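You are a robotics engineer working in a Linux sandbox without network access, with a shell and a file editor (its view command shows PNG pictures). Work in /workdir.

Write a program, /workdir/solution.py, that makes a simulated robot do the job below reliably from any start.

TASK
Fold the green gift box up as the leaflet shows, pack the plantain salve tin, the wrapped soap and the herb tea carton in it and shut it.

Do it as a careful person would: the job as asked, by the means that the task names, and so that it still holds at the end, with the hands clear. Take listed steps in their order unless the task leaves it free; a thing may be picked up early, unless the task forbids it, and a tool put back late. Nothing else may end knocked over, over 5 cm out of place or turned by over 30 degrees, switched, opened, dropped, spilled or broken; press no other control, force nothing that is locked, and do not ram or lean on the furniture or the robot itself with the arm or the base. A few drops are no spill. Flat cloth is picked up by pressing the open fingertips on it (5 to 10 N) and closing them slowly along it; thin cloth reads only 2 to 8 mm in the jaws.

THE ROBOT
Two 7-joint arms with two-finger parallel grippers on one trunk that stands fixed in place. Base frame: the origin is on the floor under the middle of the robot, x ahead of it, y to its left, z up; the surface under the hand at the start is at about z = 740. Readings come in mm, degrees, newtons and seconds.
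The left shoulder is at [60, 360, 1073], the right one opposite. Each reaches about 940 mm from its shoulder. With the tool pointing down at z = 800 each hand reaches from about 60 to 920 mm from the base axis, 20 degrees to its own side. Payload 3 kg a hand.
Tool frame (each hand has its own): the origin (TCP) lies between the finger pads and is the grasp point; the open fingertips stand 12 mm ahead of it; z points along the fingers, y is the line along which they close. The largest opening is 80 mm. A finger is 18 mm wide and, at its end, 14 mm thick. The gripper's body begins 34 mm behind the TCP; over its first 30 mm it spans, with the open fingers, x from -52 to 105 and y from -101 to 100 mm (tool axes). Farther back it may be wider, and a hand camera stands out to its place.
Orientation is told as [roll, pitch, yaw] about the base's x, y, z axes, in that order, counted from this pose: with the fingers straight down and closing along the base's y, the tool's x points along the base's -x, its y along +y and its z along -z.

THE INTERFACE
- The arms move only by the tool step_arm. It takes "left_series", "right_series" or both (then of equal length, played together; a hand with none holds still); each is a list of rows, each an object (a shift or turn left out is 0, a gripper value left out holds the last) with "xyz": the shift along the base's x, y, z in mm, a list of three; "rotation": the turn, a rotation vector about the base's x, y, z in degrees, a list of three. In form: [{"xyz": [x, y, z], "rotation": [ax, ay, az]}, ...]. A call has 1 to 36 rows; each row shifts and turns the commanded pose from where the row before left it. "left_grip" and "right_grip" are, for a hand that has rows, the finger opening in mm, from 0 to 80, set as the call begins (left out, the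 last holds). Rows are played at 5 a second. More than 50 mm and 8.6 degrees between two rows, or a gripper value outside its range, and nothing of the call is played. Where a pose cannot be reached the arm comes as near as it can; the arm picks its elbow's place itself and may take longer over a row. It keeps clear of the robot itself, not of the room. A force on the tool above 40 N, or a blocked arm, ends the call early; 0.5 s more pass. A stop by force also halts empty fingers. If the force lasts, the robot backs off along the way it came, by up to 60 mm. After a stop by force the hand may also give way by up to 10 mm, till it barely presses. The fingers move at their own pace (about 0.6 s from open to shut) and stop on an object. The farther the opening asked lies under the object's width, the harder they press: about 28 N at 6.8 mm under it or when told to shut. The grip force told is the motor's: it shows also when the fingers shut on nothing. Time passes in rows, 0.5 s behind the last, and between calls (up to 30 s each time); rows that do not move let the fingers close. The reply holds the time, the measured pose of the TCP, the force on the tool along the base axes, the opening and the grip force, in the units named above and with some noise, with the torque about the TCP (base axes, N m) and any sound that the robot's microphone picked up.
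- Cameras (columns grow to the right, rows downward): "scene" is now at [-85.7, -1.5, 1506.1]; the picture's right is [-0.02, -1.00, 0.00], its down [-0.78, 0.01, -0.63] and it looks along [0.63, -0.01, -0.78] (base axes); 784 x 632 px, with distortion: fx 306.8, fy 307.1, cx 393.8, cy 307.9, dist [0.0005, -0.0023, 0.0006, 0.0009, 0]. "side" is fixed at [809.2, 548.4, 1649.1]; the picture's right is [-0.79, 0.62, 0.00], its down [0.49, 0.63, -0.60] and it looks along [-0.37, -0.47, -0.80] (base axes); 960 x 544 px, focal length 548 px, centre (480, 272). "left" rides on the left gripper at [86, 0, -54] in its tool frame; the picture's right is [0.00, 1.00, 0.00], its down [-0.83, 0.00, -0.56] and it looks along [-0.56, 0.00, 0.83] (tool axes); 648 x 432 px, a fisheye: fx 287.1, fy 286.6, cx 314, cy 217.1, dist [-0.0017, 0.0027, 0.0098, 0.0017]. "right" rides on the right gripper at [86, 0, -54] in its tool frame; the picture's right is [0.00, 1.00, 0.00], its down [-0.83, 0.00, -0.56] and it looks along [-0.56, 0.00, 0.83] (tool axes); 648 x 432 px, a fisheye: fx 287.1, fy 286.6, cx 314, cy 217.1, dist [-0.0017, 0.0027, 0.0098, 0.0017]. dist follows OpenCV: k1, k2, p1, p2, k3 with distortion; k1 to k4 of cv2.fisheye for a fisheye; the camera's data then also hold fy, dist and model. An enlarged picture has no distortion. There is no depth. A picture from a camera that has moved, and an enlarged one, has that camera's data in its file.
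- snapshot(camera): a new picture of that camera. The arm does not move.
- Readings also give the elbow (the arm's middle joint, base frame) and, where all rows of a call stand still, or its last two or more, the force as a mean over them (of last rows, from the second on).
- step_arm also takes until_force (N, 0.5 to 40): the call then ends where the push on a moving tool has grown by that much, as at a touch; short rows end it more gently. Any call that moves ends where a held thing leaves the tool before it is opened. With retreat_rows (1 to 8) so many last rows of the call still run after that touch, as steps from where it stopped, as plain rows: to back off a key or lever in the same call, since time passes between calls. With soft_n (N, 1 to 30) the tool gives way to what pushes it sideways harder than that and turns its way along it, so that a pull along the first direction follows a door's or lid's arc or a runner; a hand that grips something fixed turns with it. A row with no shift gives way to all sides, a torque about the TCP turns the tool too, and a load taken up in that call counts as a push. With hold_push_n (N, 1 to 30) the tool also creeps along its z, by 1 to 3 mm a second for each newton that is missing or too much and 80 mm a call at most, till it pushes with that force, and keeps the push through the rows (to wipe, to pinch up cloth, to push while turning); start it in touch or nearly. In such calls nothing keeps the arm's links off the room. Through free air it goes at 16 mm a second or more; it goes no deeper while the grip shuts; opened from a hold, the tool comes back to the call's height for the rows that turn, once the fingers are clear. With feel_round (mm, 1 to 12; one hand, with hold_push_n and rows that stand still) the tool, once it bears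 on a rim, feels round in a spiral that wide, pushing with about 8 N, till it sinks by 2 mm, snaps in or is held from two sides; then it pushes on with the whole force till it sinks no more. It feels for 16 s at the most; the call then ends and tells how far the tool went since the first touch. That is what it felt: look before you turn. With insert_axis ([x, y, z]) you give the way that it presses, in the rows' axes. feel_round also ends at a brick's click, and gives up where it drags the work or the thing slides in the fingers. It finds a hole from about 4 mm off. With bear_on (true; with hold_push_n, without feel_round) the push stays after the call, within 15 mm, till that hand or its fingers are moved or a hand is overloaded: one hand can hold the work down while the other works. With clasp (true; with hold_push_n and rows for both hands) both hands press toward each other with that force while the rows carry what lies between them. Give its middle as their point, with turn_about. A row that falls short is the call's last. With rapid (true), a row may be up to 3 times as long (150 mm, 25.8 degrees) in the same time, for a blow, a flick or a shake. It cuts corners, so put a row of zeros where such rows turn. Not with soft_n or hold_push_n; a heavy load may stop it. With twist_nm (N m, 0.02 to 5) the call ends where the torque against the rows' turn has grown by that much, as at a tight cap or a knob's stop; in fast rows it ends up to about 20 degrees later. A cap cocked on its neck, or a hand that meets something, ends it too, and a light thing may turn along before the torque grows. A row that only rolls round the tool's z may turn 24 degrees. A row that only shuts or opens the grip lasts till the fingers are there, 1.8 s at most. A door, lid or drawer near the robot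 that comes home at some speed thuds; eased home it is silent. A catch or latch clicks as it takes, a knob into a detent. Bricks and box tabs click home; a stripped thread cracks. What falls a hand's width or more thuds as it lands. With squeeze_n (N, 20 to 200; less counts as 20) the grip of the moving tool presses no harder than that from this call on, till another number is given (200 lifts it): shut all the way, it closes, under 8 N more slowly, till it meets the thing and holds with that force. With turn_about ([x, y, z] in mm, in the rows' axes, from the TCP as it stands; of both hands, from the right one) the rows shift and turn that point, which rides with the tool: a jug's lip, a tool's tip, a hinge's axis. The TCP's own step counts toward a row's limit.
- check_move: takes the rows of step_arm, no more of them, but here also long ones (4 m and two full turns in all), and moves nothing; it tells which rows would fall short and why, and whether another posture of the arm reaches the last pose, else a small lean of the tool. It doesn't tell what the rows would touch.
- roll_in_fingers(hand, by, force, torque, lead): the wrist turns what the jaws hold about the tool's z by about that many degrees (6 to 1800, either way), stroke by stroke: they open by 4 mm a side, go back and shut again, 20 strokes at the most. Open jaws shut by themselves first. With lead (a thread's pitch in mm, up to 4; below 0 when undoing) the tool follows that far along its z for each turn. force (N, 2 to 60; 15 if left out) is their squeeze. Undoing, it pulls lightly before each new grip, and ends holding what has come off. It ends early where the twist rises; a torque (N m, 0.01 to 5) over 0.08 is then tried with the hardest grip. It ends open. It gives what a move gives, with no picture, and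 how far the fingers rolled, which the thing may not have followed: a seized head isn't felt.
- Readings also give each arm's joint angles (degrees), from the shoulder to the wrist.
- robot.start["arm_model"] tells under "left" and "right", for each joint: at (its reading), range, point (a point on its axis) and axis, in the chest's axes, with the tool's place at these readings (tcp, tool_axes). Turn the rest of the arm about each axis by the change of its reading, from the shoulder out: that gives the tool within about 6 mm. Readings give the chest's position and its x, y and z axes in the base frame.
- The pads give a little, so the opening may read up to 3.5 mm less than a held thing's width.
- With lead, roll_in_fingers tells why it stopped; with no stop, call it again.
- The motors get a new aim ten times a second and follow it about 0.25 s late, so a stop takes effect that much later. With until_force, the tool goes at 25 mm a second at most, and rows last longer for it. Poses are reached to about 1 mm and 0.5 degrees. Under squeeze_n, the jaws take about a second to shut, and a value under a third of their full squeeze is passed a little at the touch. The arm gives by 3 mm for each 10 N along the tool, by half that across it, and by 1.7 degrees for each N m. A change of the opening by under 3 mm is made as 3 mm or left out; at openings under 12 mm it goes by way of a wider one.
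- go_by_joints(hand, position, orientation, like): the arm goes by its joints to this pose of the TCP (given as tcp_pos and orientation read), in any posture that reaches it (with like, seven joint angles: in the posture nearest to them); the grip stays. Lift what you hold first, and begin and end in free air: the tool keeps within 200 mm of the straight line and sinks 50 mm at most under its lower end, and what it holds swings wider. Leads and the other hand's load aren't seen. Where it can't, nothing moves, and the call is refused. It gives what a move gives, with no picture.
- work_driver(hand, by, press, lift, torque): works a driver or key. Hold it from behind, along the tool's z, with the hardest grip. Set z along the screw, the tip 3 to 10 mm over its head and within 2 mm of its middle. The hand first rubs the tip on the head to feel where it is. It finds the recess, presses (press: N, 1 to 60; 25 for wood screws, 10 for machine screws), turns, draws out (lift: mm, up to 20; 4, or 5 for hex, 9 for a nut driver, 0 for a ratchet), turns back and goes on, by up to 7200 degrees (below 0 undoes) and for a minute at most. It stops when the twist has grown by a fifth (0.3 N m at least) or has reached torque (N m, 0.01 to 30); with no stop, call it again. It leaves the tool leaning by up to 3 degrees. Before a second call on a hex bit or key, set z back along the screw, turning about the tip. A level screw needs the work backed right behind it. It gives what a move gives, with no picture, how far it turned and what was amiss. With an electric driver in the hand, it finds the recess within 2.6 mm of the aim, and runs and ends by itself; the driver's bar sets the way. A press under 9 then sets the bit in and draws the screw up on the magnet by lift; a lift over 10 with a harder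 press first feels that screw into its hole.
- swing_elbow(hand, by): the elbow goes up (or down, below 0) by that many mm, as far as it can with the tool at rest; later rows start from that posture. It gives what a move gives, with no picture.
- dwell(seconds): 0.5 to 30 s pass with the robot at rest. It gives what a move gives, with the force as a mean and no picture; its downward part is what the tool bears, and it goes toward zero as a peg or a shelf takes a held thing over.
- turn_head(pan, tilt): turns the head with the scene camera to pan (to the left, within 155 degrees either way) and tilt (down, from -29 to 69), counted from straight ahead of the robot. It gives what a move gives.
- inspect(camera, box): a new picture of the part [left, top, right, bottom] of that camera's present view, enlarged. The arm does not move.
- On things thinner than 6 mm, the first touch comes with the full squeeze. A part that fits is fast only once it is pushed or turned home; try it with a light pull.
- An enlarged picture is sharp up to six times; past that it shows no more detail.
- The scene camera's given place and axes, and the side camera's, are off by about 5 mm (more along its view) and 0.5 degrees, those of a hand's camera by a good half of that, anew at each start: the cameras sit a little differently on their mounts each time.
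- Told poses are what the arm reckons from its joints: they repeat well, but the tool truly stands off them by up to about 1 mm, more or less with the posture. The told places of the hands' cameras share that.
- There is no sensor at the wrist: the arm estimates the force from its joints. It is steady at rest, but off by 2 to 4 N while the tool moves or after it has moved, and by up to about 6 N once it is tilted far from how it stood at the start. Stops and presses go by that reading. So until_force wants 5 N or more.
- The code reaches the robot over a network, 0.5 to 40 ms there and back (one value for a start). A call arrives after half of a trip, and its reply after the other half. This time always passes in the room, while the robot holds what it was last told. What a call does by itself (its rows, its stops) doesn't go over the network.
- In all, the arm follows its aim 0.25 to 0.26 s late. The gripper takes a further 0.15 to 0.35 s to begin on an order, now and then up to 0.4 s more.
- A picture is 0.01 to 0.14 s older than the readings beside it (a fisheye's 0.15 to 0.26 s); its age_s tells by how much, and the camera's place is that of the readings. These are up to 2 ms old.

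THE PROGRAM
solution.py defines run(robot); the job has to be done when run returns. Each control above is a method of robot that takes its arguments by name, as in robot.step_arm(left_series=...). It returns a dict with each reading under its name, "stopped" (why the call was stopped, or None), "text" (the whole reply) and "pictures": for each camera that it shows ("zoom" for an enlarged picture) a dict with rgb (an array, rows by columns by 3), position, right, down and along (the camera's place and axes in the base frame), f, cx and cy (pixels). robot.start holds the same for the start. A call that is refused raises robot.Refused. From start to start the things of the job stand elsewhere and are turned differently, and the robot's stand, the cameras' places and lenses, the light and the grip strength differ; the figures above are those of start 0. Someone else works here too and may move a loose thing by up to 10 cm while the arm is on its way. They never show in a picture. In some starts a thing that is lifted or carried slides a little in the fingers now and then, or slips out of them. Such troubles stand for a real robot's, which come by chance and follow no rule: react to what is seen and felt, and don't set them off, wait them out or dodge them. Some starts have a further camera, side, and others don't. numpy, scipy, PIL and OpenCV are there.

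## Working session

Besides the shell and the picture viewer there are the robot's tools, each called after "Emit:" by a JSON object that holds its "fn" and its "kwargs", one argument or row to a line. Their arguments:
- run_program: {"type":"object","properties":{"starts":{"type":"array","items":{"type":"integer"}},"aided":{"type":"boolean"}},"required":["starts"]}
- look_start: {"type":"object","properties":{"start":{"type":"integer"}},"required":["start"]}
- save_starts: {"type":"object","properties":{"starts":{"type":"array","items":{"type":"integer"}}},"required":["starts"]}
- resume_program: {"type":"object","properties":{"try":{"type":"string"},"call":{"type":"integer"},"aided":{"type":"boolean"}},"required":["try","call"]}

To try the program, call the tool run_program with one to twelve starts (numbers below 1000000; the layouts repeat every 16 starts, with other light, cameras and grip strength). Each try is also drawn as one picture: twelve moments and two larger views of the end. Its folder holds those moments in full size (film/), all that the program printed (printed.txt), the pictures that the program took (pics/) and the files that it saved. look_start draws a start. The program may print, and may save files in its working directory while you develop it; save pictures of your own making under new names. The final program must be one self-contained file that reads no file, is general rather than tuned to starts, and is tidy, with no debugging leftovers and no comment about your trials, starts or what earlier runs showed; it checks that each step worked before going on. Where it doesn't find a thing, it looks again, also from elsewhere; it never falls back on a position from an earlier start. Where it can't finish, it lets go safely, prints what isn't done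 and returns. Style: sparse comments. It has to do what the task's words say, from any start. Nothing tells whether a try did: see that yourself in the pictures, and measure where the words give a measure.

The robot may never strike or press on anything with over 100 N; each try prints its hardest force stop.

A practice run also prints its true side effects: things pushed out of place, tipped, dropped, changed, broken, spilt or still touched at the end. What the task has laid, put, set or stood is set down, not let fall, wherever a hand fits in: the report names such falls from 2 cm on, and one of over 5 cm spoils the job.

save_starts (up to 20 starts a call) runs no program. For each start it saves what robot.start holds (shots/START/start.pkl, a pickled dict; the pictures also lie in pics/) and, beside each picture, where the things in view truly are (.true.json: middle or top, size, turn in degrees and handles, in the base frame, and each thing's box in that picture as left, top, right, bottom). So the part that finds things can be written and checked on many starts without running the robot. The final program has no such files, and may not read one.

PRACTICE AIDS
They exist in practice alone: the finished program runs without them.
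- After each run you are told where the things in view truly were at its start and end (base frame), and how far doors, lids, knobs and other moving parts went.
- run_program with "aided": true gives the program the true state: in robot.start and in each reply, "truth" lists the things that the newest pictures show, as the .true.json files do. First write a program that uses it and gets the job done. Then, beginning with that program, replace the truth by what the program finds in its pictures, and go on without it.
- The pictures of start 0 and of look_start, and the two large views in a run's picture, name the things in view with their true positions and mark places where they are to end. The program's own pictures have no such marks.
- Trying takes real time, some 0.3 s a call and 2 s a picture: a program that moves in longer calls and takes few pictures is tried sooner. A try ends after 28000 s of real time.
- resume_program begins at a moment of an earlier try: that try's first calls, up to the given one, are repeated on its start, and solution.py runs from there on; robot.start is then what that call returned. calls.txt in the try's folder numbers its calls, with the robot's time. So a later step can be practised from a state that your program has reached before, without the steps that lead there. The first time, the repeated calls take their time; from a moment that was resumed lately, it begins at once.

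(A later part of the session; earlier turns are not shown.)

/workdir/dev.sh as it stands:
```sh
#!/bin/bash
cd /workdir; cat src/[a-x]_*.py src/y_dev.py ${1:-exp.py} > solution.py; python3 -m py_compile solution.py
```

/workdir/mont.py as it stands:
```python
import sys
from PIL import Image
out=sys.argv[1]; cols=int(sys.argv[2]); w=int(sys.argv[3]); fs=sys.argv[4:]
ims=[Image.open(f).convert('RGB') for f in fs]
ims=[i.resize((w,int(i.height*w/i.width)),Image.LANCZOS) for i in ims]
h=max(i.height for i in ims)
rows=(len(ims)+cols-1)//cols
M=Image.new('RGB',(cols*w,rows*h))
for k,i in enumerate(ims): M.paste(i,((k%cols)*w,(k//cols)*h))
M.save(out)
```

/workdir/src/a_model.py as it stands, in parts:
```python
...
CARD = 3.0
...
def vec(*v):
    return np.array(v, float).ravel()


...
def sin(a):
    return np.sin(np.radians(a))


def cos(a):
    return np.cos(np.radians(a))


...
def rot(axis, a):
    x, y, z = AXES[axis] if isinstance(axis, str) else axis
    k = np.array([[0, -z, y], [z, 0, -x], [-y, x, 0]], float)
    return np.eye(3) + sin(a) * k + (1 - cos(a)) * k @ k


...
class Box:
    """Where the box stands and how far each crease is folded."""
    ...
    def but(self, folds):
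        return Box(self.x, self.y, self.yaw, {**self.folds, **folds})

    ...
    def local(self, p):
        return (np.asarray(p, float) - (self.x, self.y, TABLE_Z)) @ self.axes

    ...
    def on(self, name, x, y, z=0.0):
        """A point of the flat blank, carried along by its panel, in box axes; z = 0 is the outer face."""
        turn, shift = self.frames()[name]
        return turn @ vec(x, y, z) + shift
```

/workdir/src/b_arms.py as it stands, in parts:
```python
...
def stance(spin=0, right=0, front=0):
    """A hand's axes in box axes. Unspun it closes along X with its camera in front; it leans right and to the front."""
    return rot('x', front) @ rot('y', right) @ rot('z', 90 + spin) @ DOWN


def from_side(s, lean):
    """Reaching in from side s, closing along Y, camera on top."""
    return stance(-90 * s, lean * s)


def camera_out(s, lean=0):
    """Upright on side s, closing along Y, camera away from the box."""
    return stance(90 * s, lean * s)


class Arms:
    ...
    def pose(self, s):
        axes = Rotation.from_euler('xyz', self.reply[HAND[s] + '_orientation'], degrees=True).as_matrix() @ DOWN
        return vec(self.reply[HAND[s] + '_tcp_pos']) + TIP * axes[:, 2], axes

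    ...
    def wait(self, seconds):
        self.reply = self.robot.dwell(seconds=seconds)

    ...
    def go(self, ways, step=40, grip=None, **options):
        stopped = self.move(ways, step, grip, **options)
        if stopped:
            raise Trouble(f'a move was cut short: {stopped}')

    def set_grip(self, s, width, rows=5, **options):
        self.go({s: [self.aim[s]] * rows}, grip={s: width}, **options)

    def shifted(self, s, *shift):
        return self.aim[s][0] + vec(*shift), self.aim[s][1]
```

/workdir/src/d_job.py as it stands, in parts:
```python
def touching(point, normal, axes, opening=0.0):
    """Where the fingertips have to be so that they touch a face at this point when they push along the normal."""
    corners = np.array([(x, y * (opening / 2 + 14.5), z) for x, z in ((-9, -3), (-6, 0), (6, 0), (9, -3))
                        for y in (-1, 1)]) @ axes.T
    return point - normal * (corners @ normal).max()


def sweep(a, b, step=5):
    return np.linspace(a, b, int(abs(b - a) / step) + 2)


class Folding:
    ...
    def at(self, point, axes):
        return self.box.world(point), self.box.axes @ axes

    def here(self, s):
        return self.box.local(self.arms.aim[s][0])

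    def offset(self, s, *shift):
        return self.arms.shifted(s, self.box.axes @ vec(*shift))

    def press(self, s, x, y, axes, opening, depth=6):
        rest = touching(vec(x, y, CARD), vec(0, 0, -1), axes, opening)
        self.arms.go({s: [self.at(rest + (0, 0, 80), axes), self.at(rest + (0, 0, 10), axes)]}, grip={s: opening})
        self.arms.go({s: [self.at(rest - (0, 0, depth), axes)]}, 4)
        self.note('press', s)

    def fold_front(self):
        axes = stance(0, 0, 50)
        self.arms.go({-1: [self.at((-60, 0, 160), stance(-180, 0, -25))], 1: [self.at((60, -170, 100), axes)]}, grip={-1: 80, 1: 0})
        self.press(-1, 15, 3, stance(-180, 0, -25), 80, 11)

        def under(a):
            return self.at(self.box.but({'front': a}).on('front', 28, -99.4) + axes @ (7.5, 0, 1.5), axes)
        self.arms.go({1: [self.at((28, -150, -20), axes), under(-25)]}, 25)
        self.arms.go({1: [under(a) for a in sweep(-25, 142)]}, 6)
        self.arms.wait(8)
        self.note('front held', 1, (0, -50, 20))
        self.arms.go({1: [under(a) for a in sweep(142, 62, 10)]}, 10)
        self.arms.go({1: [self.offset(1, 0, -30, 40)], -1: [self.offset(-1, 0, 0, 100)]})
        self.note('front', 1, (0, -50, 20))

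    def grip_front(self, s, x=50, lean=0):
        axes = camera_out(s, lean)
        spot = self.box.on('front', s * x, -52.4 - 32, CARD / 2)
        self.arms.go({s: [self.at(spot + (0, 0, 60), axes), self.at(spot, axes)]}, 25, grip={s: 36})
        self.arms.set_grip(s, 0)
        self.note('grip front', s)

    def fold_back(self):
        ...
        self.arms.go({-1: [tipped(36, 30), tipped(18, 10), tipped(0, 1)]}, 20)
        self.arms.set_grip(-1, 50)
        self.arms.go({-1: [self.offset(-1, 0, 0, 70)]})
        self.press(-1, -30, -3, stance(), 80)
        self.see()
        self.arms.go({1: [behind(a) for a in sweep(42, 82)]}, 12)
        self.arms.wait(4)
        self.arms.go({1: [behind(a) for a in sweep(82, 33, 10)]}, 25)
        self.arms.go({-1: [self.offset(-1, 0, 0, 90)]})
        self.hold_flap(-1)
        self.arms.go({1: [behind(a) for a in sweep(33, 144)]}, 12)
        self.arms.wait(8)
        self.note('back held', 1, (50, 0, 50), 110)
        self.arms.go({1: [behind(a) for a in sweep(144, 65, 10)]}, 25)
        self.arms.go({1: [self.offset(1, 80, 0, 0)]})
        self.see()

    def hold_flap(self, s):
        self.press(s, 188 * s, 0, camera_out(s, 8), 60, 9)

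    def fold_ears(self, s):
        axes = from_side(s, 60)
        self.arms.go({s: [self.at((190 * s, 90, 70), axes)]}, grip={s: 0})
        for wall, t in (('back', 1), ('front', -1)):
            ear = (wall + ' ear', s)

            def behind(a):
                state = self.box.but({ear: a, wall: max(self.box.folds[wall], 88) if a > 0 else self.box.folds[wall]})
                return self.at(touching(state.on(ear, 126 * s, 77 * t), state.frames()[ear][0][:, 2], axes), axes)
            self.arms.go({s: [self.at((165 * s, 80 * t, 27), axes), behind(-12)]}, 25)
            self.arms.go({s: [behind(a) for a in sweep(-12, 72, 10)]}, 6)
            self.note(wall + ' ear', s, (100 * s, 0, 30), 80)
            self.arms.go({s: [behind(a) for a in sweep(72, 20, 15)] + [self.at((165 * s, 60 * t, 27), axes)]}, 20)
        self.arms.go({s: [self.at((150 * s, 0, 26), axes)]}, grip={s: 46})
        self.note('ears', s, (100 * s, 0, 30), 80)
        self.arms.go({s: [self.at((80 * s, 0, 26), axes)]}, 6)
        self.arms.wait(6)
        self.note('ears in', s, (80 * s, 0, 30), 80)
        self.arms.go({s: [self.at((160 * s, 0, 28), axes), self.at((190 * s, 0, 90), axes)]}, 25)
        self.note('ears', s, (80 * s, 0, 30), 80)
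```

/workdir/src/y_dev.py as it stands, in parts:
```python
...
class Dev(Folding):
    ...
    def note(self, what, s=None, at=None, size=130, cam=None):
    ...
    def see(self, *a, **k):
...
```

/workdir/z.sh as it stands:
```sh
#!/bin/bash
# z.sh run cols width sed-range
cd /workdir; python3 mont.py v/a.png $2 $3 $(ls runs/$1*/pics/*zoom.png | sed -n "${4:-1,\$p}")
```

```bash
cd /workdir && ./z.sh 022 3 600 '6,9p;12p;15p'; cut -c1-40 runs/022_start15/calls.txt | tail -65 | awk '{printf "%s:%s:%s ",$1,$2,substr($4,1,3)}'
```

```text
25:51.9:ste 26:54.8:ste 27:56.3:ste 28:59.0:ste 29:61.4:ste 30:62.4:ste 31:65.7:ste 32:67.1:ste 33:67.1:sna 34:67.1:ins 35:67.1:sna 36:67.2:ins 37:69.8:ste 38:74.3:dwe 39:76.1:ste 40:77.2:ste 41:80.4:ste 42:81.9:ste 43:87.2:ste 44:95.7:dwe 45:95.8:ins 46:98.9:ste 47:99.8:ste 48:99.8:ins 49:99.8:ins 50:101.7:ste 51:103.2:ste 52:107.3:ste 53:107.3:ins 54:109.3:ste 55:111.4:ste 56:115.5:ste 57:115.5:ins 58:118.2:ste 59:119.7:ste 60:119.7:ins 61:122.6:ste 62:129.1:dwe 63:129.1:ins 64:131.1:ste 65:131.1:ins 66:136.8:ste 67:139.1:ste 68:140.6:ste 69:146.9:ste 70:146.9:ins 71:147.0:ins 72:149.0:ste 73:150.6:ste 74:154.9:ste 75:154.9:ins 76:157.6:ste 77:159.7:ste 78:164.1:ste 79:164.1:ins 80:166.0:ste 81:167.4:ste 82:167.4:ins 83:170.4:ste 84:176.9:dwe 85:176.9:ins 86:178.9:ste 87:178.9:ins 88:178.9:ins 89:178.9:ins 
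```

View /workdir/v/a.png

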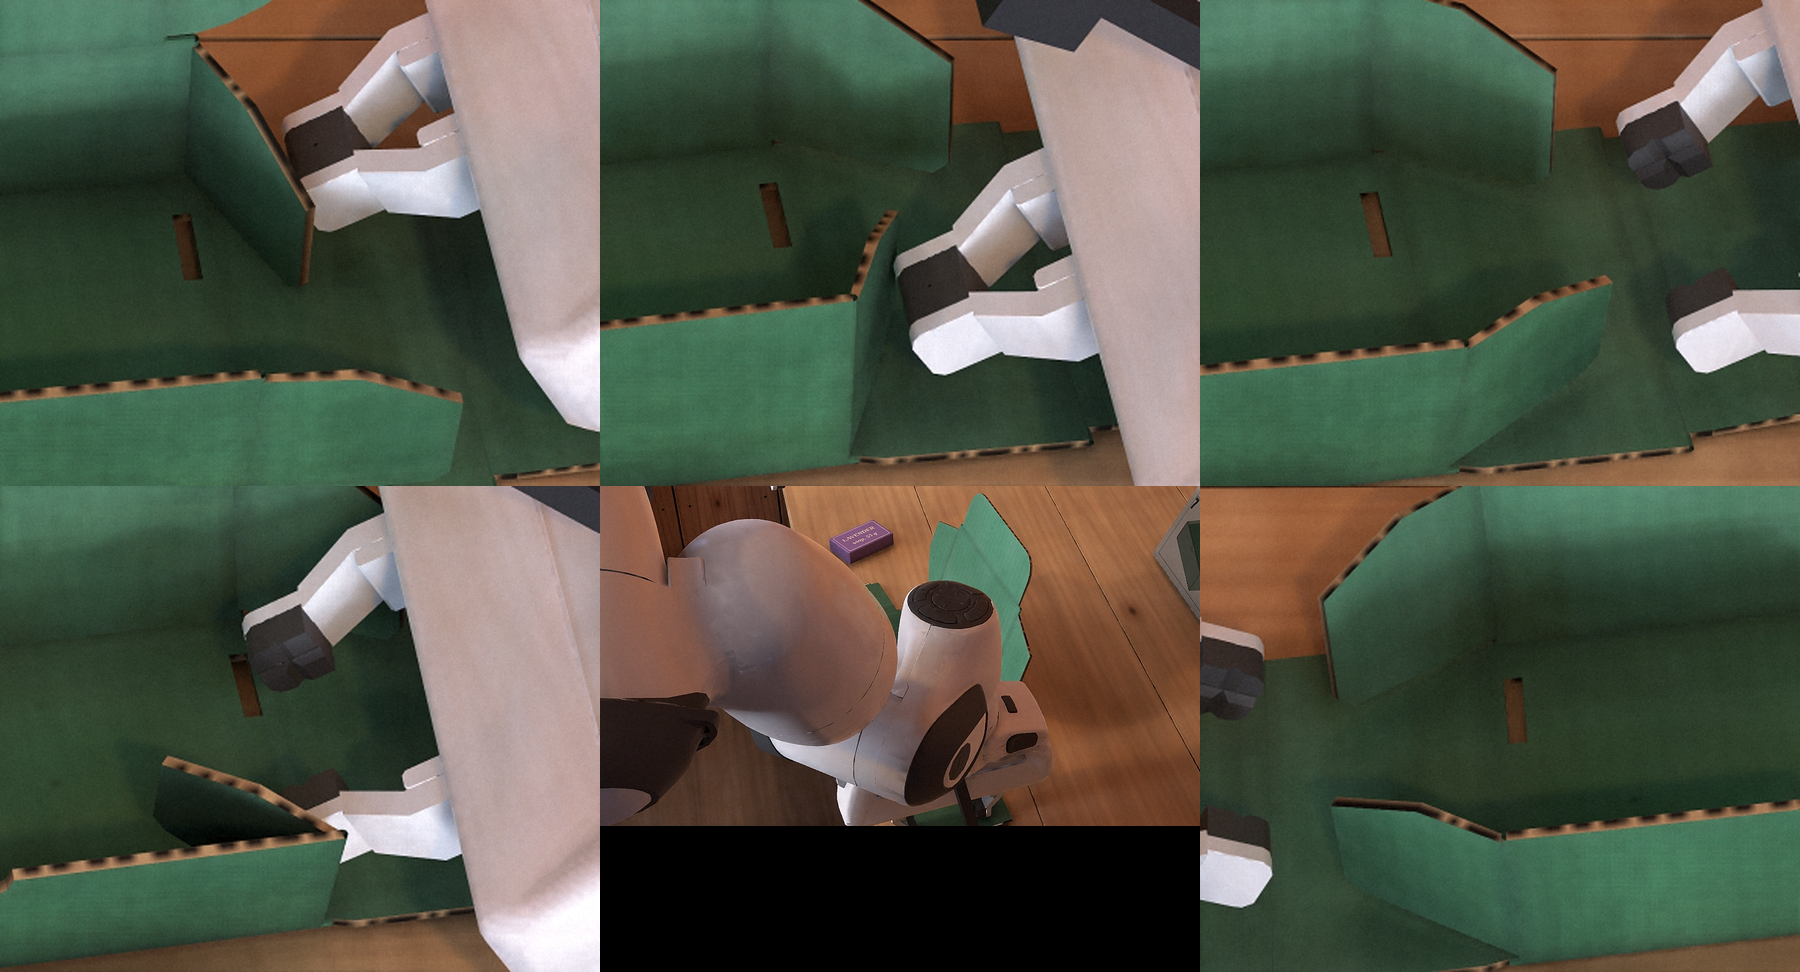

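```bash
cd /workdir && python3 - <<'E'
s=open('/workdir/src/d_job.py').read()
s=s[:s.index("    def hold_flap")]
s+='''    def hold_flap(self, s):
        self.press(s, 188 * s, 0, camera_out(s, 8), 68, 11)

    def hold_floor(self, s):
        self.press(s, 50 * s, -2, stance(), 56, 9)

    def fold_ears(self, s):
        axes, low = from_side(s, 45), 11

        def round_crease(t, a, aside, r=38):
            return self.at((s * (94.5 + r * cos(a) + 1.5 * sin(a)), t * (55.5 - r * sin(a) + aside), low), axes)
        self.arms.go({s: [self.at((190 * s, 40, 70), axes)]}, grip={s: 40})
        self.arms.go({s: [self.at((155 * s, 42, low + 3), axes), round_crease(1, -10, -20)]}, 20)
        self.arms.go({s: [round_crease(1, a, -20) for a in sweep(-10, 40, 10)]}, 6)
        self.note('back ear', s, (100 * s, 0, 30), 80)
        self.arms.go({s: [round_crease(1, a, -20) for a in sweep(40, 72, 10)]}, 6)
        self.note('back ear', s, (100 * s, 0, 30), 80)
        self.arms.go({s: [self.at((160 * s, 0, low + 3), axes)]}, 20)
        self.arms.go({s: [self.at((160 * s, -78, low + 3), axes), round_crease(-1, -12, 14.5)]}, 20, grip={s: 0})
        self.arms.go({s: [round_crease(-1, a, 14.5) for a in sweep(-12, 72, 10)]}, 6)
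        self.note('front ear', s, (100 * s, 0, 30), 80)
        self.arms.go({s: [self.at((155 * s, -30, low + 3), axes)]}, 20)
        self.arms.go({s: [self.at((150 * s, 0, low), axes)] * 3}, grip={s: 50})
        self.note('ears', s, (100 * s, 0, 30), 80)
        self.arms.go({s: [self.at((100 * s, 0, low), axes)]}, 6)
        self.note('ears in', s, (80 * s, 0, 30), 80)
        self.arms.go({s: [self.at((88 * s, 0, low), axes)]}, 6)
        self.arms.wait(6)
        self.note('ears in', s, (80 * s, 0, 30), 80)
        self.arms.go({s: [self.at((160 * s, 0, low + 3), axes), self.at((190 * s, 0, 90), axes)]}, 25)
        self.note('ears', s, (80 * s, 0, 30), 80)

'''
open('/workdir/src/d_job.py','w').write(s)
E
cat > exp.py <<'E'
def run(robot):
    j=Dev(robot,Box(559.5,-18.5,-86.5).but({'front':82,'back':80})); A=j.arms; j.cam='scene'
    A.go({-1:[j.offset(-1,0,0,60),j.at((-200,-30,130),stance())],1:[j.at((230,0,100),from_side(1,45))]})
    j.hold_floor(-1); j.see()
    j.fold_ears(1)
E
./dev.sh
```

```text
(no output)
```

Emit:
{"fn": "resume_program", "kwargs": {
  "try": "022_start15",
  "call": 47,
  "aided": true
}}

```text
start 15: the program crashed; ended at 108 s after 3 calls; force stops 1, the hardest at 44 N; side effects: gift is still touched; picture: runs/023_start15/film.png
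truly, at the start (base frame, mm): green gift box middle [611.0, -10.0, 741.0], turned -89.0 degrees; plantain salve tin middle [721.0, 208.0, 749.0], turned -94.0 degrees; green gift box inside top [615.0, -10.0, 743.0], turned -89.0 degrees; wrapped soap middle [591.0, 286.0, 749.0], turned 25.0 degrees; herb tea carton middle [736.0, -393.0, 749.0], turned -177.0 degrees; green gift box right front ear middle [534.0, -125.0, 741.0], turned to -0.0 degrees (shut 90.0, open 0.0); green gift box right wall top middle [614.0, -164.0, 741.0], turned to 0.0 degrees (shut 90.0, open 0.0); green gift box right outer wall middle [613.0, -132.0, 741.0], turned to -0.0 degrees (shut 90.0, open 0.0); green gift box right inner wall middle [615.0, -195.0, 741.0], turned to 0.0 degrees (shut 90.0, open 0.0); green gift box front wall middle [530.0, -12.0, 741.0], turned to -0.0 degrees (shut 90.0, open 0.0); green gift box left inner wall middle [607.0, 175.0, 741.0], turned to 0.0 degrees (shut 90.0, open 0.0); green gift box left front ear middle [529.0, 101.0, 741.0], turned to -0.0 degrees (shut 90.0, open 0.0); green gift box right back ear middle [693.0, -122.0, 741.0], turned to 0.0 degrees (shut 90.0, open 0.0); green gift box left wall top middle [608.0, 143.0, 741.0], turned to 0.0 degrees (shut 90.0, open 0.0); green gift box left outer wall middle [608.0, 112.0, 741.0], turned to -0.0 degrees (shut 90.0, open 0.0); green gift box back wall middle [692.0, -9.0, 741.0], turned to -0.0 degrees (shut 90.0, open 0.0)
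truly, at the end (base frame, mm): green gift box middle [560.0, -18.0, 741.0], turned -86.0 degrees; plantain salve tin middle [721.0, 208.0, 749.0], turned -94.0 degrees; green gift box inside top [564.0, -18.0, 743.0], turned -86.0 degrees; wrapped soap middle [591.0, 286.0, 749.0], turned 25.0 degrees; herb tea carton middle [736.0, -393.0, 749.0], turned -177.0 degrees; green gift box left outer wall middle [553.0, 104.0, 742.0], turned to 0.0 degrees (shut 90.0, open 0.0); green gift box front wall middle [504.0, -22.0, 769.0], turned to 82.0 degrees (shut 90.0, open 0.0); green gift box back wall middle [618.0, -15.0, 770.0], turned to 79.7 degrees (shut 90.0, open 0.0); green gift box left front ear middle [497.0, 91.0, 768.0], turned to -0.8 degrees (shut 90.0, open 0.0); green gift box left back ear middle [611.0, 98.0, 768.0], turned to -0.8 degrees (shut 90.0, open 0.0); green gift box left wall top middle [551.0, 135.0, 742.0], turned to -0.1 degrees (shut 90.0, open 0.0); green gift box right inner wall middle [572.0, -203.0, 742.0], turned to 0.0 degrees (shut 90.0, open 0.0); green gift box lid middle [631.0, -14.0, 848.0], turned to 1.3 degrees (shut 90.0, open 0.0); green gift box left lid wing middle [624.0, 89.0, 848.0], turned to 0.0 degrees (shut 90.0, open 0.0); green gift box left inner wall middle [549.0, 167.0, 742.0], turned to 0.1 degrees (shut 90.0, open 0.0); green gift box right wall top middle [570.0, -172.0, 742.0], turned to 0.1 degrees (shut 90.0, open 0.0)
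truly, parts that move: green gift box right front ear turns from 90 (shut) to 0 (open) degrees: -0 at the start, -0.8 to -0 on the way, -0.8 at the end; green gift box right wall top turns from 90 (shut) to 0 (open) degrees: 0 at the start, 0 to 0.1 on the way, 0.1 at the end; green gift box right outer wall turns from 90 (shut) to 0 (open) degrees: -0 at the start, -0 to 0.1 on the way, 0.1 at the end; green gift box right inner wall turns from 90 (shut) to 0 (open) degrees: 0 at the start, 0 to 0 on the way, 0 at the end; green gift box front wall turns from 90 (shut) to 0 (open) degrees: -0 at the start, -0 to 110.3 on the way, 82 at the end; green gift box left inner wall turns from 90 (shut) to 0 (open) degrees: 0 at the start, 0 to 1.2 on the way, 0.1 at the end; green gift box left front ear turns from 90 (shut) to 0 (open) degrees: -0 at the start, -0.8 to -0 on the way, -0.8 at the end; green gift box right back ear turns from 90 (shut) to 0 (open) degrees: 0 at the start, -5.9 to 0.1 on the way, -0.8 at the end
Traceback (most recent call last):
  File "solution.py", line 398, in run
    j.hold_floor(-1); j.see()
    ~~~~~~~~~~~~^^^^
  File "solution.py", line 295, in hold_floor
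    self.press(s, 50 * s, -2, stance(), 56, 9)
    ~~~~~~~~~~^^^^^^^^^^^^^^^^^^^^^^^^^^^^^^^^
  File "solution.py", line 234, in press
    self.arms.go({s: [self.at(rest - (0, 0, depth), axes)]}, 4)
    ~~~~~~~~~~~~^^^^^^^^^^^^^^^^^^^^^^^^^^^^^^^^^^^^^^^^^^^^^^^
  File "solution.py", line 199, in go
    raise Trouble(f'a move was cut short: {stopped}')
<run_path>.Trouble: a move was cut short: stopped in row 5 (left hand): the force on the tool passed its limit at 44 N (the readings are from after the stop); the commanded pose is now the measured one
```

```bash
cd /workdir && python3 - <<'E'
s=open('/workdir/src/d_job.py').read()
a=s.index("    def press("); b=s.index("    def fold_front")
s=s[:a]+'''    def press(self, s, x, y, axes, opening, force=22):
        rest = touching(vec(x, y, CARD), vec(0, 0, -1), axes, opening)
        self.arms.go({s: [self.at(rest + (0, 0, 80), axes), self.at(rest + (0, 0, 10), axes)]}, grip={s: opening})
        self.arms.go({s: [self.at(rest - (0, 0, 1), axes)]}, 4)
        self.arms.bear(s, force)
        self.note('press', s)

'''+s[b:]
s=s.replace("stance(-180, 0, -25), 80, 11)","stance(-180, 0, -25), 80, 28)").replace("68, 11)","68, 28)").replace("56, 9)","56)")
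s=s.replace("self.arms.go({1: [self.offset(1, 0, -30, 40)], -1: [self.offset(-1, 0, 0, 100)]})","self.arms.go({1: [self.offset(1, 0, -30, 40)]})\n        self.arms.lift_off(-1, 100)")
s=s.replace("self.arms.go({-1: [self.offset(-1, 0, 0, 90)]})","self.arms.lift_off(-1, 90)")
open('/workdir/src/d_job.py','w').write(s)
s=open('/workdir/src/b_arms.py').read()
s+='''    def bear(self, s, force):
        """Leaves the hand pressing along its fingers until it is moved again."""
        self.go({s: [self.aim[s]] * 7}, hold_push_n=force, bear_on=True)

    def lift_off(self, s, height):
        self.go({s: [self.shifted(s, 0, 0, dz) for dz in (5, 10, 15, height, height)]})
        point, axes = self.aim[s]
        self.aim[s] = point + axes[:, 2] * ((self.pose(s)[0] - point) @ axes[:, 2]), axes

'''
open('/workdir/src/b_arms.py','w').write(s)
E
cat >> exp.py <<'E'
    A.lift_off(-1,90); j.note('off',-1)
E
./dev.sh
```

```text
(no output)
```

Emit:
{"fn": "resume_program", "kwargs": {
  "try": "022_start15",
  "call": 47,
  "aided": true
}}

```text
start 15: the program ran to its end; ended at 139 s after 29 calls; force stops 0; side effects: none; picture: runs/024_start15/film.png
truly, at the start (base frame, mm): green gift box middle [611.0, -10.0, 741.0], turned -89.0 degrees; plantain salve tin middle [721.0, 208.0, 749.0], turned -94.0 degrees; green gift box inside top [615.0, -10.0, 743.0], turned -89.0 degrees; wrapped soap middle [591.0, 286.0, 749.0], turned 25.0 degrees; herb tea carton middle [736.0, -393.0, 749.0], turned -177.0 degrees; green gift box right front ear middle [534.0, -125.0, 741.0], turned to -0.0 degrees (shut 90.0, open 0.0); green gift box right wall top middle [614.0, -164.0, 741.0], turned to 0.0 degrees (shut 90.0, open 0.0); green gift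 box right outer wall middle [613.0, -132.0, 741.0], turned to -0.0 degrees (shut 90.0, open 0.0); green gift box right inner wall middle [615.0, -195.0, 741.0], turned to 0.0 degrees (shut 90.0, open 0.0); green gift box front wall middle [530.0, -12.0, 741.0], turned to -0.0 degrees (shut 90.0, open 0.0); green gift box left inner wall middle [607.0, 175.0, 741.0], turned to 0.0 degrees (shut 90.0, open 0.0); green gift box left front ear middle [529.0, 101.0, 741.0], turned to -0.0 degrees (shut 90.0, open 0.0); green gift box right back ear middle [693.0, -122.0, 741.0], turned to 0.0 degrees (shut 90.0, open 0.0); green gift box left wall top middle [608.0, 143.0, 741.0], turned to 0.0 degrees (shut 90.0, open 0.0); green gift box left outer wall middle [608.0, 112.0, 741.0], turned to -0.0 degrees (shut 90.0, open 0.0); green gift box back wall middle [692.0, -9.0, 741.0], turned to -0.0 degrees (shut 90.0, open 0.0)
truly, at the end (base frame, mm): green gift box middle [560.0, -18.0, 741.0], turned -86.0 degrees; plantain salve tin middle [721.0, 208.0, 749.0], turned -94.0 degrees; green gift box inside top [564.0, -18.0, 743.0], turned -86.0 degrees; wrapped soap middle [591.0, 286.0, 749.0], turned 25.0 degrees; herb tea carton middle [736.0, -393.0, 749.0], turned -177.0 degrees; green gift box left lid wing middle [627.0, 89.0, 848.0], turned to 0.0 degrees (shut 90.0, open 0.0); green gift box lid middle [634.0, -14.0, 847.0], turned to 1.2 degrees (shut 90.0, open 0.0); green gift box right inner wall middle [572.0, -203.0, 742.0], turned to 0.0 degrees (shut 90.0, open 0.0); green gift box front wall middle [503.0, -22.0, 769.0], turned to 80.1 degrees (shut 90.0, open 0.0); green gift box back wall middle [618.0, -15.0, 770.0], turned to 78.0 degrees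 (shut 90.0, open 0.0); green gift box right wall top middle [570.0, -172.0, 742.0], turned to 0.1 degrees (shut 90.0, open 0.0); green gift box left front ear middle [495.0, 91.0, 768.0], turned to -0.8 degrees (shut 90.0, open 0.0); green gift box left back ear middle [611.0, 98.0, 768.0], turned to -0.8 degrees (shut 90.0, open 0.0); green gift box left outer wall middle [552.0, 103.0, 742.0], turned to 0.0 degrees (shut 90.0, open 0.0); green gift box right lid wing middle [640.0, -116.0, 848.0], turned to 1.5 degrees (shut 90.0, open 0.0); green gift box right outer wall middle [568.0, -140.0, 742.0], turned to 0.1 degrees (shut 90.0, open 0.0)
truly, parts that move: green gift box right front ear turns from 90 (shut) to 0 (open) degrees: -0 at the start, -0.8 to 119.2 on the way, 119.2 at the end; green gift box right wall top turns from 90 (shut) to 0 (open) degrees: 0 at the start, 0 to 0.1 on the way, 0.1 at the end; green gift box right outer wall turns from 90 (shut) to 0 (open) degrees: -0 at the start, -0 to 0.1 on the way, 0.1 at the end; green gift box right inner wall turns from 90 (shut) to 0 (open) degrees: 0 at the start, 0 to 0 on the way, 0 at the end; green gift box front wall turns from 90 (shut) to 0 (open) degrees: -0 at the start, -0 to 85 on the way, 80.1 at the end; green gift box left inner wall turns from 90 (shut) to 0 (open) degrees: 0 at the start, 0 to 0.1 on the way, 0.1 at the end; green gift box left front ear turns from 90 (shut) to 0 (open) degrees: -0 at the start, -0.8 to -0 on the way, -0.8 at the end; green gift box right back ear turns from 90 (shut) to 0 (open) degrees: 0 at the start, -0.8 to 117.2 on the way, 67.9 at the end
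[109] press: l p[-51.1  -1.4   3.3] e[-1.1  0.6  1.3] F[-4.7 -5.4 23.2] g56.2
  see Box(560.5,-18.4,-86.5) front=82 back=80 res 0.6
[114] back ear: r p[124.9  11.3  10.7] e[ 0.3  0.2 -0.3] F[-0.8  2.2  0.9] g40.3 beR=42 feR=-1 front=82 back=81 feL=-1 beL=-1 box[0.6 0.5 1. ] yaw0.5 tilt0
[116] back ear: r p[107.9  -0.4  10.6] e[ 0.3  0.3 -0.4] F[-0.   1.   0.3] g40.0 beR=74 feR=-1 front=82 back=81 feL=-1 beL=-1 box[0.6 0.5 1. ] yaw0.5 tilt0
[123] front ear: r p[107.7 -33.4  10.6] e[ 0.   0.5 -0.4] F[-0.3  0.9 -0.1] g0.0 feR=74 front=85 beR=35 back=80 feL=-1 beL=-1 box[0.6 0.5 1. ] yaw0.5 tilt0
[125] ears: r p[149.8   0.1  10.7] e[-0.2  0.1 -0.3] F[-1.8  0.3 -1.5] g50.0 feR=35 beR=35 front=83 back=80 feL=-1 beL=-1 box[0.6 0.5 1. ] yaw0.5 tilt0
[128] ears in: r p[101.1   0.5  10.4] e[ 1.1  0.5 -0.6] F[ 2.   1.3 -1.1] g50.0 feR=84 beR=84 front=82 back=80 feL=-1 beL=-1 box[0.6 0.5 1. ] yaw0.5 tilt0
[135] ears in: r p[89.5  0.6 11. ] e[1.5 0.6 0. ] F[4.  1.2 0.7] g50.0 feR=119 beR=117 front=83 back=80 feL=-1 beL=-1 box[0.6 0.5 1. ] yaw0.5 tilt0
[137] ears: r p[190.    0.8  90. ] e[-0.   0.8  0. ] F[-4.   1.2 -1.2] g50.0 front=80 back=78 feL=-1 beL=-1 wingR=2 beR=68 box[0.6 0.5 1. ] yaw0.5 tilt0
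[139] off: l p[-51.8  -3.1  83.9] e[-1.8 -0.2  0. ] F[0.8 0.5 0.3] g55.9
```

```bash
cd /workdir && ./z.sh 024 3 600 '4p;8,9p'; cat > c.sh <<'E'
#!/bin/bash
cd /workdir; cut -c1-40 runs/$1*/calls.txt | tail -${2:-12} | awk '{printf "%s:%s:%s ",$1,$2,substr($4,1,3)}'
E
chmod +x c.sh; ./c.sh 024
```

```text
65:122.9:ins 66:124.1:ste 67:125.2:ste 68:125.2:ins 69:127.5:ste 70:127.5:ins 71:128.5:ste 72:135.0:dwe 73:135.0:ins 74:136.9:ste 75:136.9:ins 76:138.7:ste 
```

View /workdir/v/a.png

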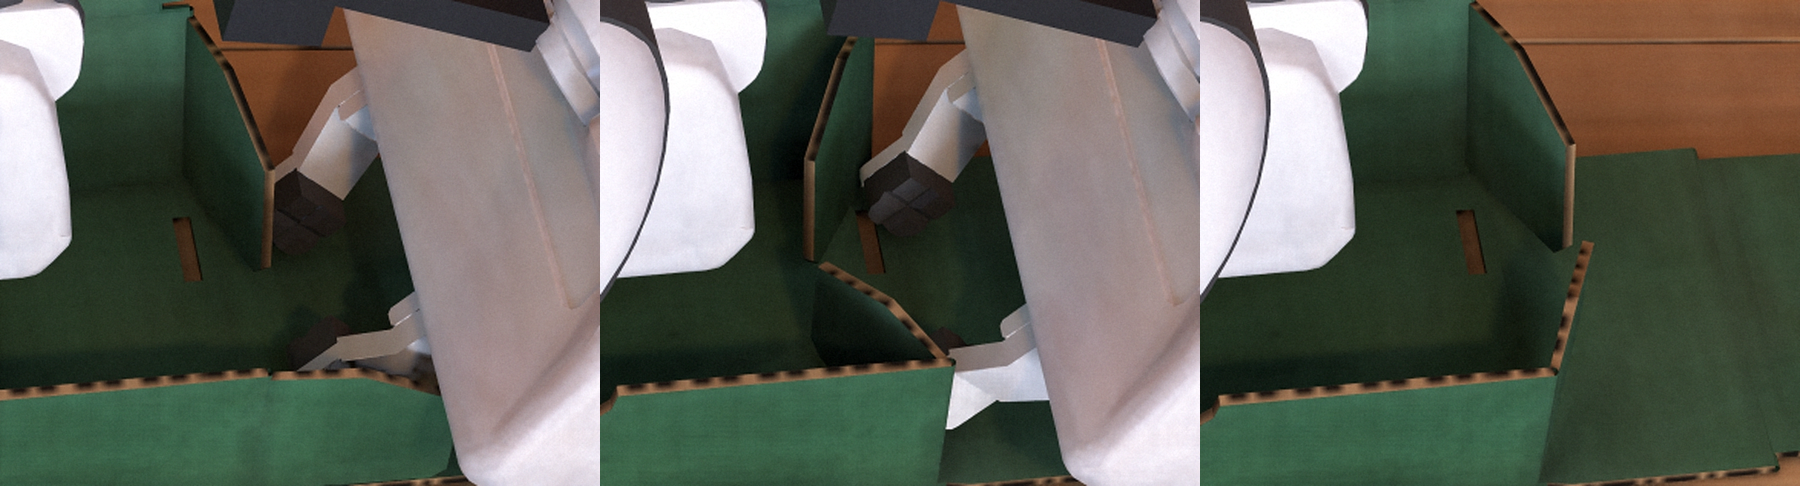

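```bash
cd /workdir && python3 - <<'E'
s=open('/workdir/src/d_job.py').read()
s=s[:s.index("    def fold_ears")]
s+='''    def stand_by(self, s, axes):
        self.arms.go({s: [self.at((250 * s, -40, 150), axes)]})

    def fold_ears(self, s):
        axes, low = from_side(s, 45), 11

        def round_crease(t, a, aside, r=38):
            return self.at((s * (94.5 + r * cos(a) + 1.5 * sin(a)), t * (55.5 - r * sin(a) + aside), low), axes)
        self.arms.go({s: [self.at((190 * s, 40, 70), axes)]}, grip={s: 40})
        self.arms.go({s: [self.at((155 * s, 42, low + 3), axes), round_crease(1, -10, -20)]}, 20)
        self.arms.go({s: [round_crease(1, a, -20) for a in sweep(-10, 72, 10)]}, 7)
        self.arms.go({s: [self.at((160 * s, 0, low + 3), axes)]}, 20)
        self.arms.go({s: [self.at((160 * s, -78, low + 3), axes), round_crease(-1, -12, 14.5)]}, 20, grip={s: 0})
        self.arms.go({s: [round_crease(-1, a, 14.5) for a in sweep(-12, 72, 10)]}, 7)
        self.arms.go({s: [self.at((155 * s, -30, low + 3), axes)]}, 20)
        self.arms.go({s: [self.at((150 * s, 0, low), axes)] * 3}, grip={s: 50})
        self.arms.go({s: [self.at((86 * s, 0, low), axes)]}, 6)
        self.arms.wait(6)
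        self.note('ears in', s, (80 * s, 0, 30), 80)
        self.arms.go({s: [self.at((160 * s, 0, low + 3), axes), self.at((190 * s, 0, 90), axes)]}, 25)

    def roll_side(self, s):
        gap, inner = 44, ('inner', s)

        def pushing(up, over, gap=gap):
            state = self.box.but({('outer', s): up, ('top', s): over / 2, inner: over / 2})
            x, _, z = state.on(inner, 197 * s, 0)
            lean = np.interp(up, (45, 85), (50, 0))
            x += s * (gap / 2 + np.interp(over, (80, 100), (14.5, 0)))
            return self.at((x, -10 - lean * 0.4, z - 7 * sin(lean)), stance(0, 0, lean))
        low = stance(0, 0, 50)
        self.arms.go({s: [self.at((222 * s, -100, 70), low)]}, grip={s: gap})
        self.grip_front(-s, 55)
        held, hinge = self.here(-s), vec(0, -52.4, 0)

        def tipped(a, z):
            return self.at(hinge + rot('x', a) @ vec(held[0], 0, held[2]) + (0, 0, z), rot('x', a) @ camera_out(-s))
        self.arms.go({-s: [tipped(14, 2), tipped(28, 4), tipped(28, 48)]}, 20)
        self.note('lifted', -s, (120 * s, 0, 50), 110)
        self.arms.go({s: [self.at((222 * s, -80, 12), low), self.at((222 * s, -30, 12), low)]}, 20)
        self.arms.go({-s: [tipped(28, 6), tipped(14, 2), tipped(0, 0), tipped(0, -2)]}, 15)
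        self.note('down', -s, (120 * s, 0, 30), 110)
        for a, b in ((15, 45), (45, 65), (65, 90)):
            self.arms.go({s: [pushing(a, 0) for a in sweep(a, b)]}, 10)
            self.note(f'up {b}', s, (90 * s, 0, 50), 100)
        for a, b in ((0, 45), (45, 90), (90, 125)):
            self.arms.go({s: [pushing(90, a) for a in sweep(a, b, 6)]}, 6)
            self.note(f'over {b}', s, (80 * s, 0, 50), 90)
        for a, g in ((140, 34), (155, 25), (170, 17)):
            z = self.box.local(pushing(90, a)[0])[2]
            self.arms.go({s: [self.at(((95.5 - g / 2) * s, -10, z), stance())] * 3}, 5, grip={s: g})
            self.note(f'over {a}', s, (80 * s, 0, 30), 80)
        self.arms.set_grip(-s, 30)
        self.arms.go({s: [self.at((90 * s, -10, 18), stance())] * 6}, 5, grip={s: 0})
        self.note('pinched', s, (80 * s, 0, 30), 80)
        self.arms.set_grip(s, 50)
        self.arms.go({s: [self.offset(s, 0, 0, 70)]})
        self.note('free', s, (80 * s, 0, 30), 80)

'''
open('/workdir/src/d_job.py','w').write(s)
E
cat > exp.py <<'E'
def run(robot):
    j=Dev(robot,Box(560.5,-18.4,-86.5).but({'front':80,'back':78})); A=j.arms; j.cam='scene'
    j.stand_by(-1,stance()); j.stand_by(-1,from_side(-1,45)); j.stand_by(1,stance())
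    j.hold_floor(1)
    j.fold_ears(-1)
    A.lift_off(1,90); j.stand_by(1,stance()); j.stand_by(-1,camera_out(-1)); j.see()
    j.roll_side(1)
E
./dev.sh
```

```text
(no output)
```

Emit:
{"fn": "resume_program", "kwargs": {
  "try": "024_start15",
  "call": 76,
  "aided": true
}}

```text
start 15: the program crashed; ended at 215 s after 48 calls; force stops 1, the hardest at 45 N; side effects: gift front is still touched; gift right front ear is still touched; picture: runs/025_start15/film.png
truly, at the start (base frame, mm): green gift box middle [611.0, -10.0, 741.0], turned -89.0 degrees; plantain salve tin middle [721.0, 208.0, 749.0], turned -94.0 degrees; green gift box inside top [615.0, -10.0, 743.0], turned -89.0 degrees; wrapped soap middle [591.0, 286.0, 749.0], turned 25.0 degrees; herb tea carton middle [736.0, -393.0, 749.0], turned -177.0 degrees; green gift box right front ear middle [534.0, -125.0, 741.0], turned to -0.0 degrees (shut 90.0, open 0.0); green gift box right wall top middle [614.0, -164.0, 741.0], turned to 0.0 degrees (shut 90.0, open 0.0); green gift box right outer wall middle [613.0, -132.0, 741.0], turned to -0.0 degrees (shut 90.0, open 0.0); green gift box right inner wall middle [615.0, -195.0, 741.0], turned to 0.0 degrees (shut 90.0, open 0.0); green gift box front wall middle [530.0, -12.0, 741.0], turned to -0.0 degrees (shut 90.0, open 0.0); green gift box left inner wall middle [607.0, 175.0, 741.0], turned to 0.0 degrees (shut 90.0, open 0.0); green gift box left front ear middle [529.0, 101.0, 741.0], turned to -0.0 degrees (shut 90.0, open 0.0); green gift box right back ear middle [693.0, -122.0, 741.0], turned to 0.0 degrees (shut 90.0, open 0.0); green gift box left wall top middle [608.0, 143.0, 741.0], turned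 to 0.0 degrees (shut 90.0, open 0.0); green gift box left outer wall middle [608.0, 112.0, 741.0], turned to -0.0 degrees (shut 90.0, open 0.0); green gift box back wall middle [692.0, -9.0, 741.0], turned to -0.0 degrees (shut 90.0, open 0.0)
truly, at the end (base frame, mm): green gift box middle [559.0, -14.0, 742.0], turned -86.0 degrees; plantain salve tin middle [721.0, 208.0, 749.0], turned -94.0 degrees; green gift box inside top [563.0, -14.0, 743.0], turned -86.0 degrees; wrapped soap middle [591.0, 286.0, 749.0], turned 25.0 degrees; herb tea carton middle [736.0, -393.0, 749.0], turned -177.0 degrees; green gift box right front ear middle [536.0, -114.0, 768.0], turned to 70.1 degrees (shut 90.0, open 0.0); green gift box left front ear middle [523.0, 80.0, 768.0], turned to 73.0 degrees (shut 90.0, open 0.0); green gift box right back ear middle [606.0, -110.0, 774.0], turned to 67.8 degrees (shut 90.0, open 0.0); green gift box front wall middle [508.0, -18.0, 770.0], turned to 91.5 degrees (shut 90.0, open 0.0); green gift box right outer wall middle [568.0, -136.0, 743.0], turned to 3.5 degrees (shut 90.0, open 0.0); green gift box right wall top middle [570.0, -167.0, 747.0], turned to 27.7 degrees (shut 90.0, open 0.0); green gift box left outer wall middle [551.0, 107.0, 742.0], turned to 0.2 degrees (shut 90.0, open 0.0); green gift box left back ear middle [591.0, 85.0, 774.0], turned to 73.5 degrees (shut 90.0, open 0.0); green gift box right inner wall middle [572.0, -194.0, 763.0], turned to -0.8 degrees (shut 90.0, open 0.0); green gift box right lid wing middle [649.0, -111.0, 846.0], turned to 1.4 degrees (shut 90.0, open 0.0); green gift box back wall middle [620.0, -10.0, 769.0], turned to 73.4 degrees (shut 90.0, open 0.0)
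truly, parts that move: green gift box right front ear turns from 90 (shut) to 0 (open) degrees: -0 at the start, -0.8 to 119.2 on the way, 70.1 at the end; green gift box right wall top turns from 90 (shut) to 0 (open) degrees: 0 at the start, 0 to 35.4 on the way, 27.7 at the end; green gift box right outer wall turns from 90 (shut) to 0 (open) degrees: -0 at the start, -0 to 21.2 on the way, 3.5 at the end; green gift box right inner wall turns from 90 (shut) to 0 (open) degrees: 0 at the start, -0.8 to 13 on the way, -0.8 at the end; green gift box front wall turns from 90 (shut) to 0 (open) degrees: -0 at the start, -0 to 92.8 on the way, 91.5 at the end; green gift box left inner wall turns from 90 (shut) to 0 (open) degrees: 0 at the start, 0 to 0.1 on the way, 0.1 at the end; green gift box left front ear turns from 90 (shut) to 0 (open) degrees: -0 at the start, -0.8 to 125.6 on the way, 73 at the end; green gift box right back ear turns from 90 (shut) to 0 (open) degrees: 0 at the start, -0.8 to 117.2 on the way, 67.8 at the end
5.  -67.8  76.9] e[-0.   0.1 -0.3] F[-0.2  1.  -0.2] g3.0 feL=73 front=61 beL=74 feR=69 back=75 box[-1.8 -0.1 47. ] yaw0.3 tilt2
[199] down: l p[-54.3 -51.   34.1] e[0.7 1.4 3.1] F[-1.  -0.5  6.7] g3.0 feL=73 front=88 innerR=7 topR=9 beL=74 outerR=13 feR=69 back=74 box[-2.5  4.   2. ] yaw1.3 tilt0
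[202] up 45: r p[205.2 -29.9  68.8] e[1.  0.1 0.3] F[ 2.8  1.8 -5.3] g43.7 feL=73 front=86 innerR=13 topR=35 outerL=1 beL=74 outerR=21 feR=71 back=74 beR=68 box[-1.4  5.9  4. ] yaw1.3 tilt1
[204] up 65: r p[175.4 -20.5  93.2] e[ 0.5 -0.5  1.2] F[ 0.9  1.1 -2.1] g43.7 feL=73 front=90 innerR=-1 outerL=1 beL=74 topR=28 feR=69 outerR=4 beR=68 back=74 box[-0.7  0.8  1. ] yaw-0.7 tilt0
[206] up 90: r p[131.4 -10.1 106.3] e[ 0.2 -0.1  1. ] F[ 0.4 -0.2 -0.8] g43.7 feL=73 front=90 outerL=1 wingR=1 feR=69 beL=74 beR=68 innerR=-1 topR=28 outerR=4 box[-0.7  0.8  1. ] yaw-0.7 tilt0
[208] over 45: r p[100.3 -10.3  95. ] e[ 0.4 -0.3  0.9] F[ 0.1 -0.2  0.5] g43.7 feL=73 front=90 feR=69 beR=68 wingR=1 outerL=1 beL=74 outerR=4 topR=28 innerR=-1 box[-0.7  0.8  1. ] yaw-0.7 tilt0
[211] over 90: r p[79.6 -9.7 66. ] e[1.9 0.3 1.1] F[ 6.7 -0.   3.4] g43.7 feL=73 feR=69 front=90 beR=68 outerR=4 outerL=1 wingR=1 topR=28 beL=74 innerR=-1 back=74 box[-1.7  0.9  2. ] yaw0.3 tilt0
[213] over 125: r p[76.8 -8.1 47.1] e[1.3 1.9 7.1] F[ 4.9  3.1 15.6] g43.7 feR=66 feL=73 front=91 beR=68 outerR=4 topR=28 outerL=1 beL=74 wingR=1 innerR=-1 back=74 box[-3.7  1.   2. ] yaw0.3 tilt0
[214] over 140: r p[78.  -6.7 45.7] e[-0.5  3.3 14.4] F[ 3.   4.5 30.9] g33.3 feR=71 feL=73 beR=68 front=93 topR=28 beL=74 wingR=1 innerR=-1 back=74 box[-3.8 -1.   1. ] yaw1.3 tilt0
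Traceback (most recent call last):
  File "solution.py", line 445, in run
    j.roll_side(1)
    ~~~~~~~~~~~^^^
  File "solution.py", line 358, in roll_side
    self.arms.go({s: [self.at(((95.5 - g / 2) * s, -10, z), stance())] * 3}, 5, grip={s: g})
    ~~~~~~~~~~~~^^^^^^^^^^^^^^^^^^^^^^^^^^^^^^^^^^^^^^^^^^^^^^^^^^^^^^^^^^^^^^^^^^^^^^^^^^^^
  File "solution.py", line 199, in go
    raise Trouble(f'a move was cut short: {stopped}')
<run_path>.Trouble: a move was cut short: stopped in row 3 (right hand): the force on the tool passed its limit at 45 N (the readings are from after the stop); the commanded pose is now the measured one
```

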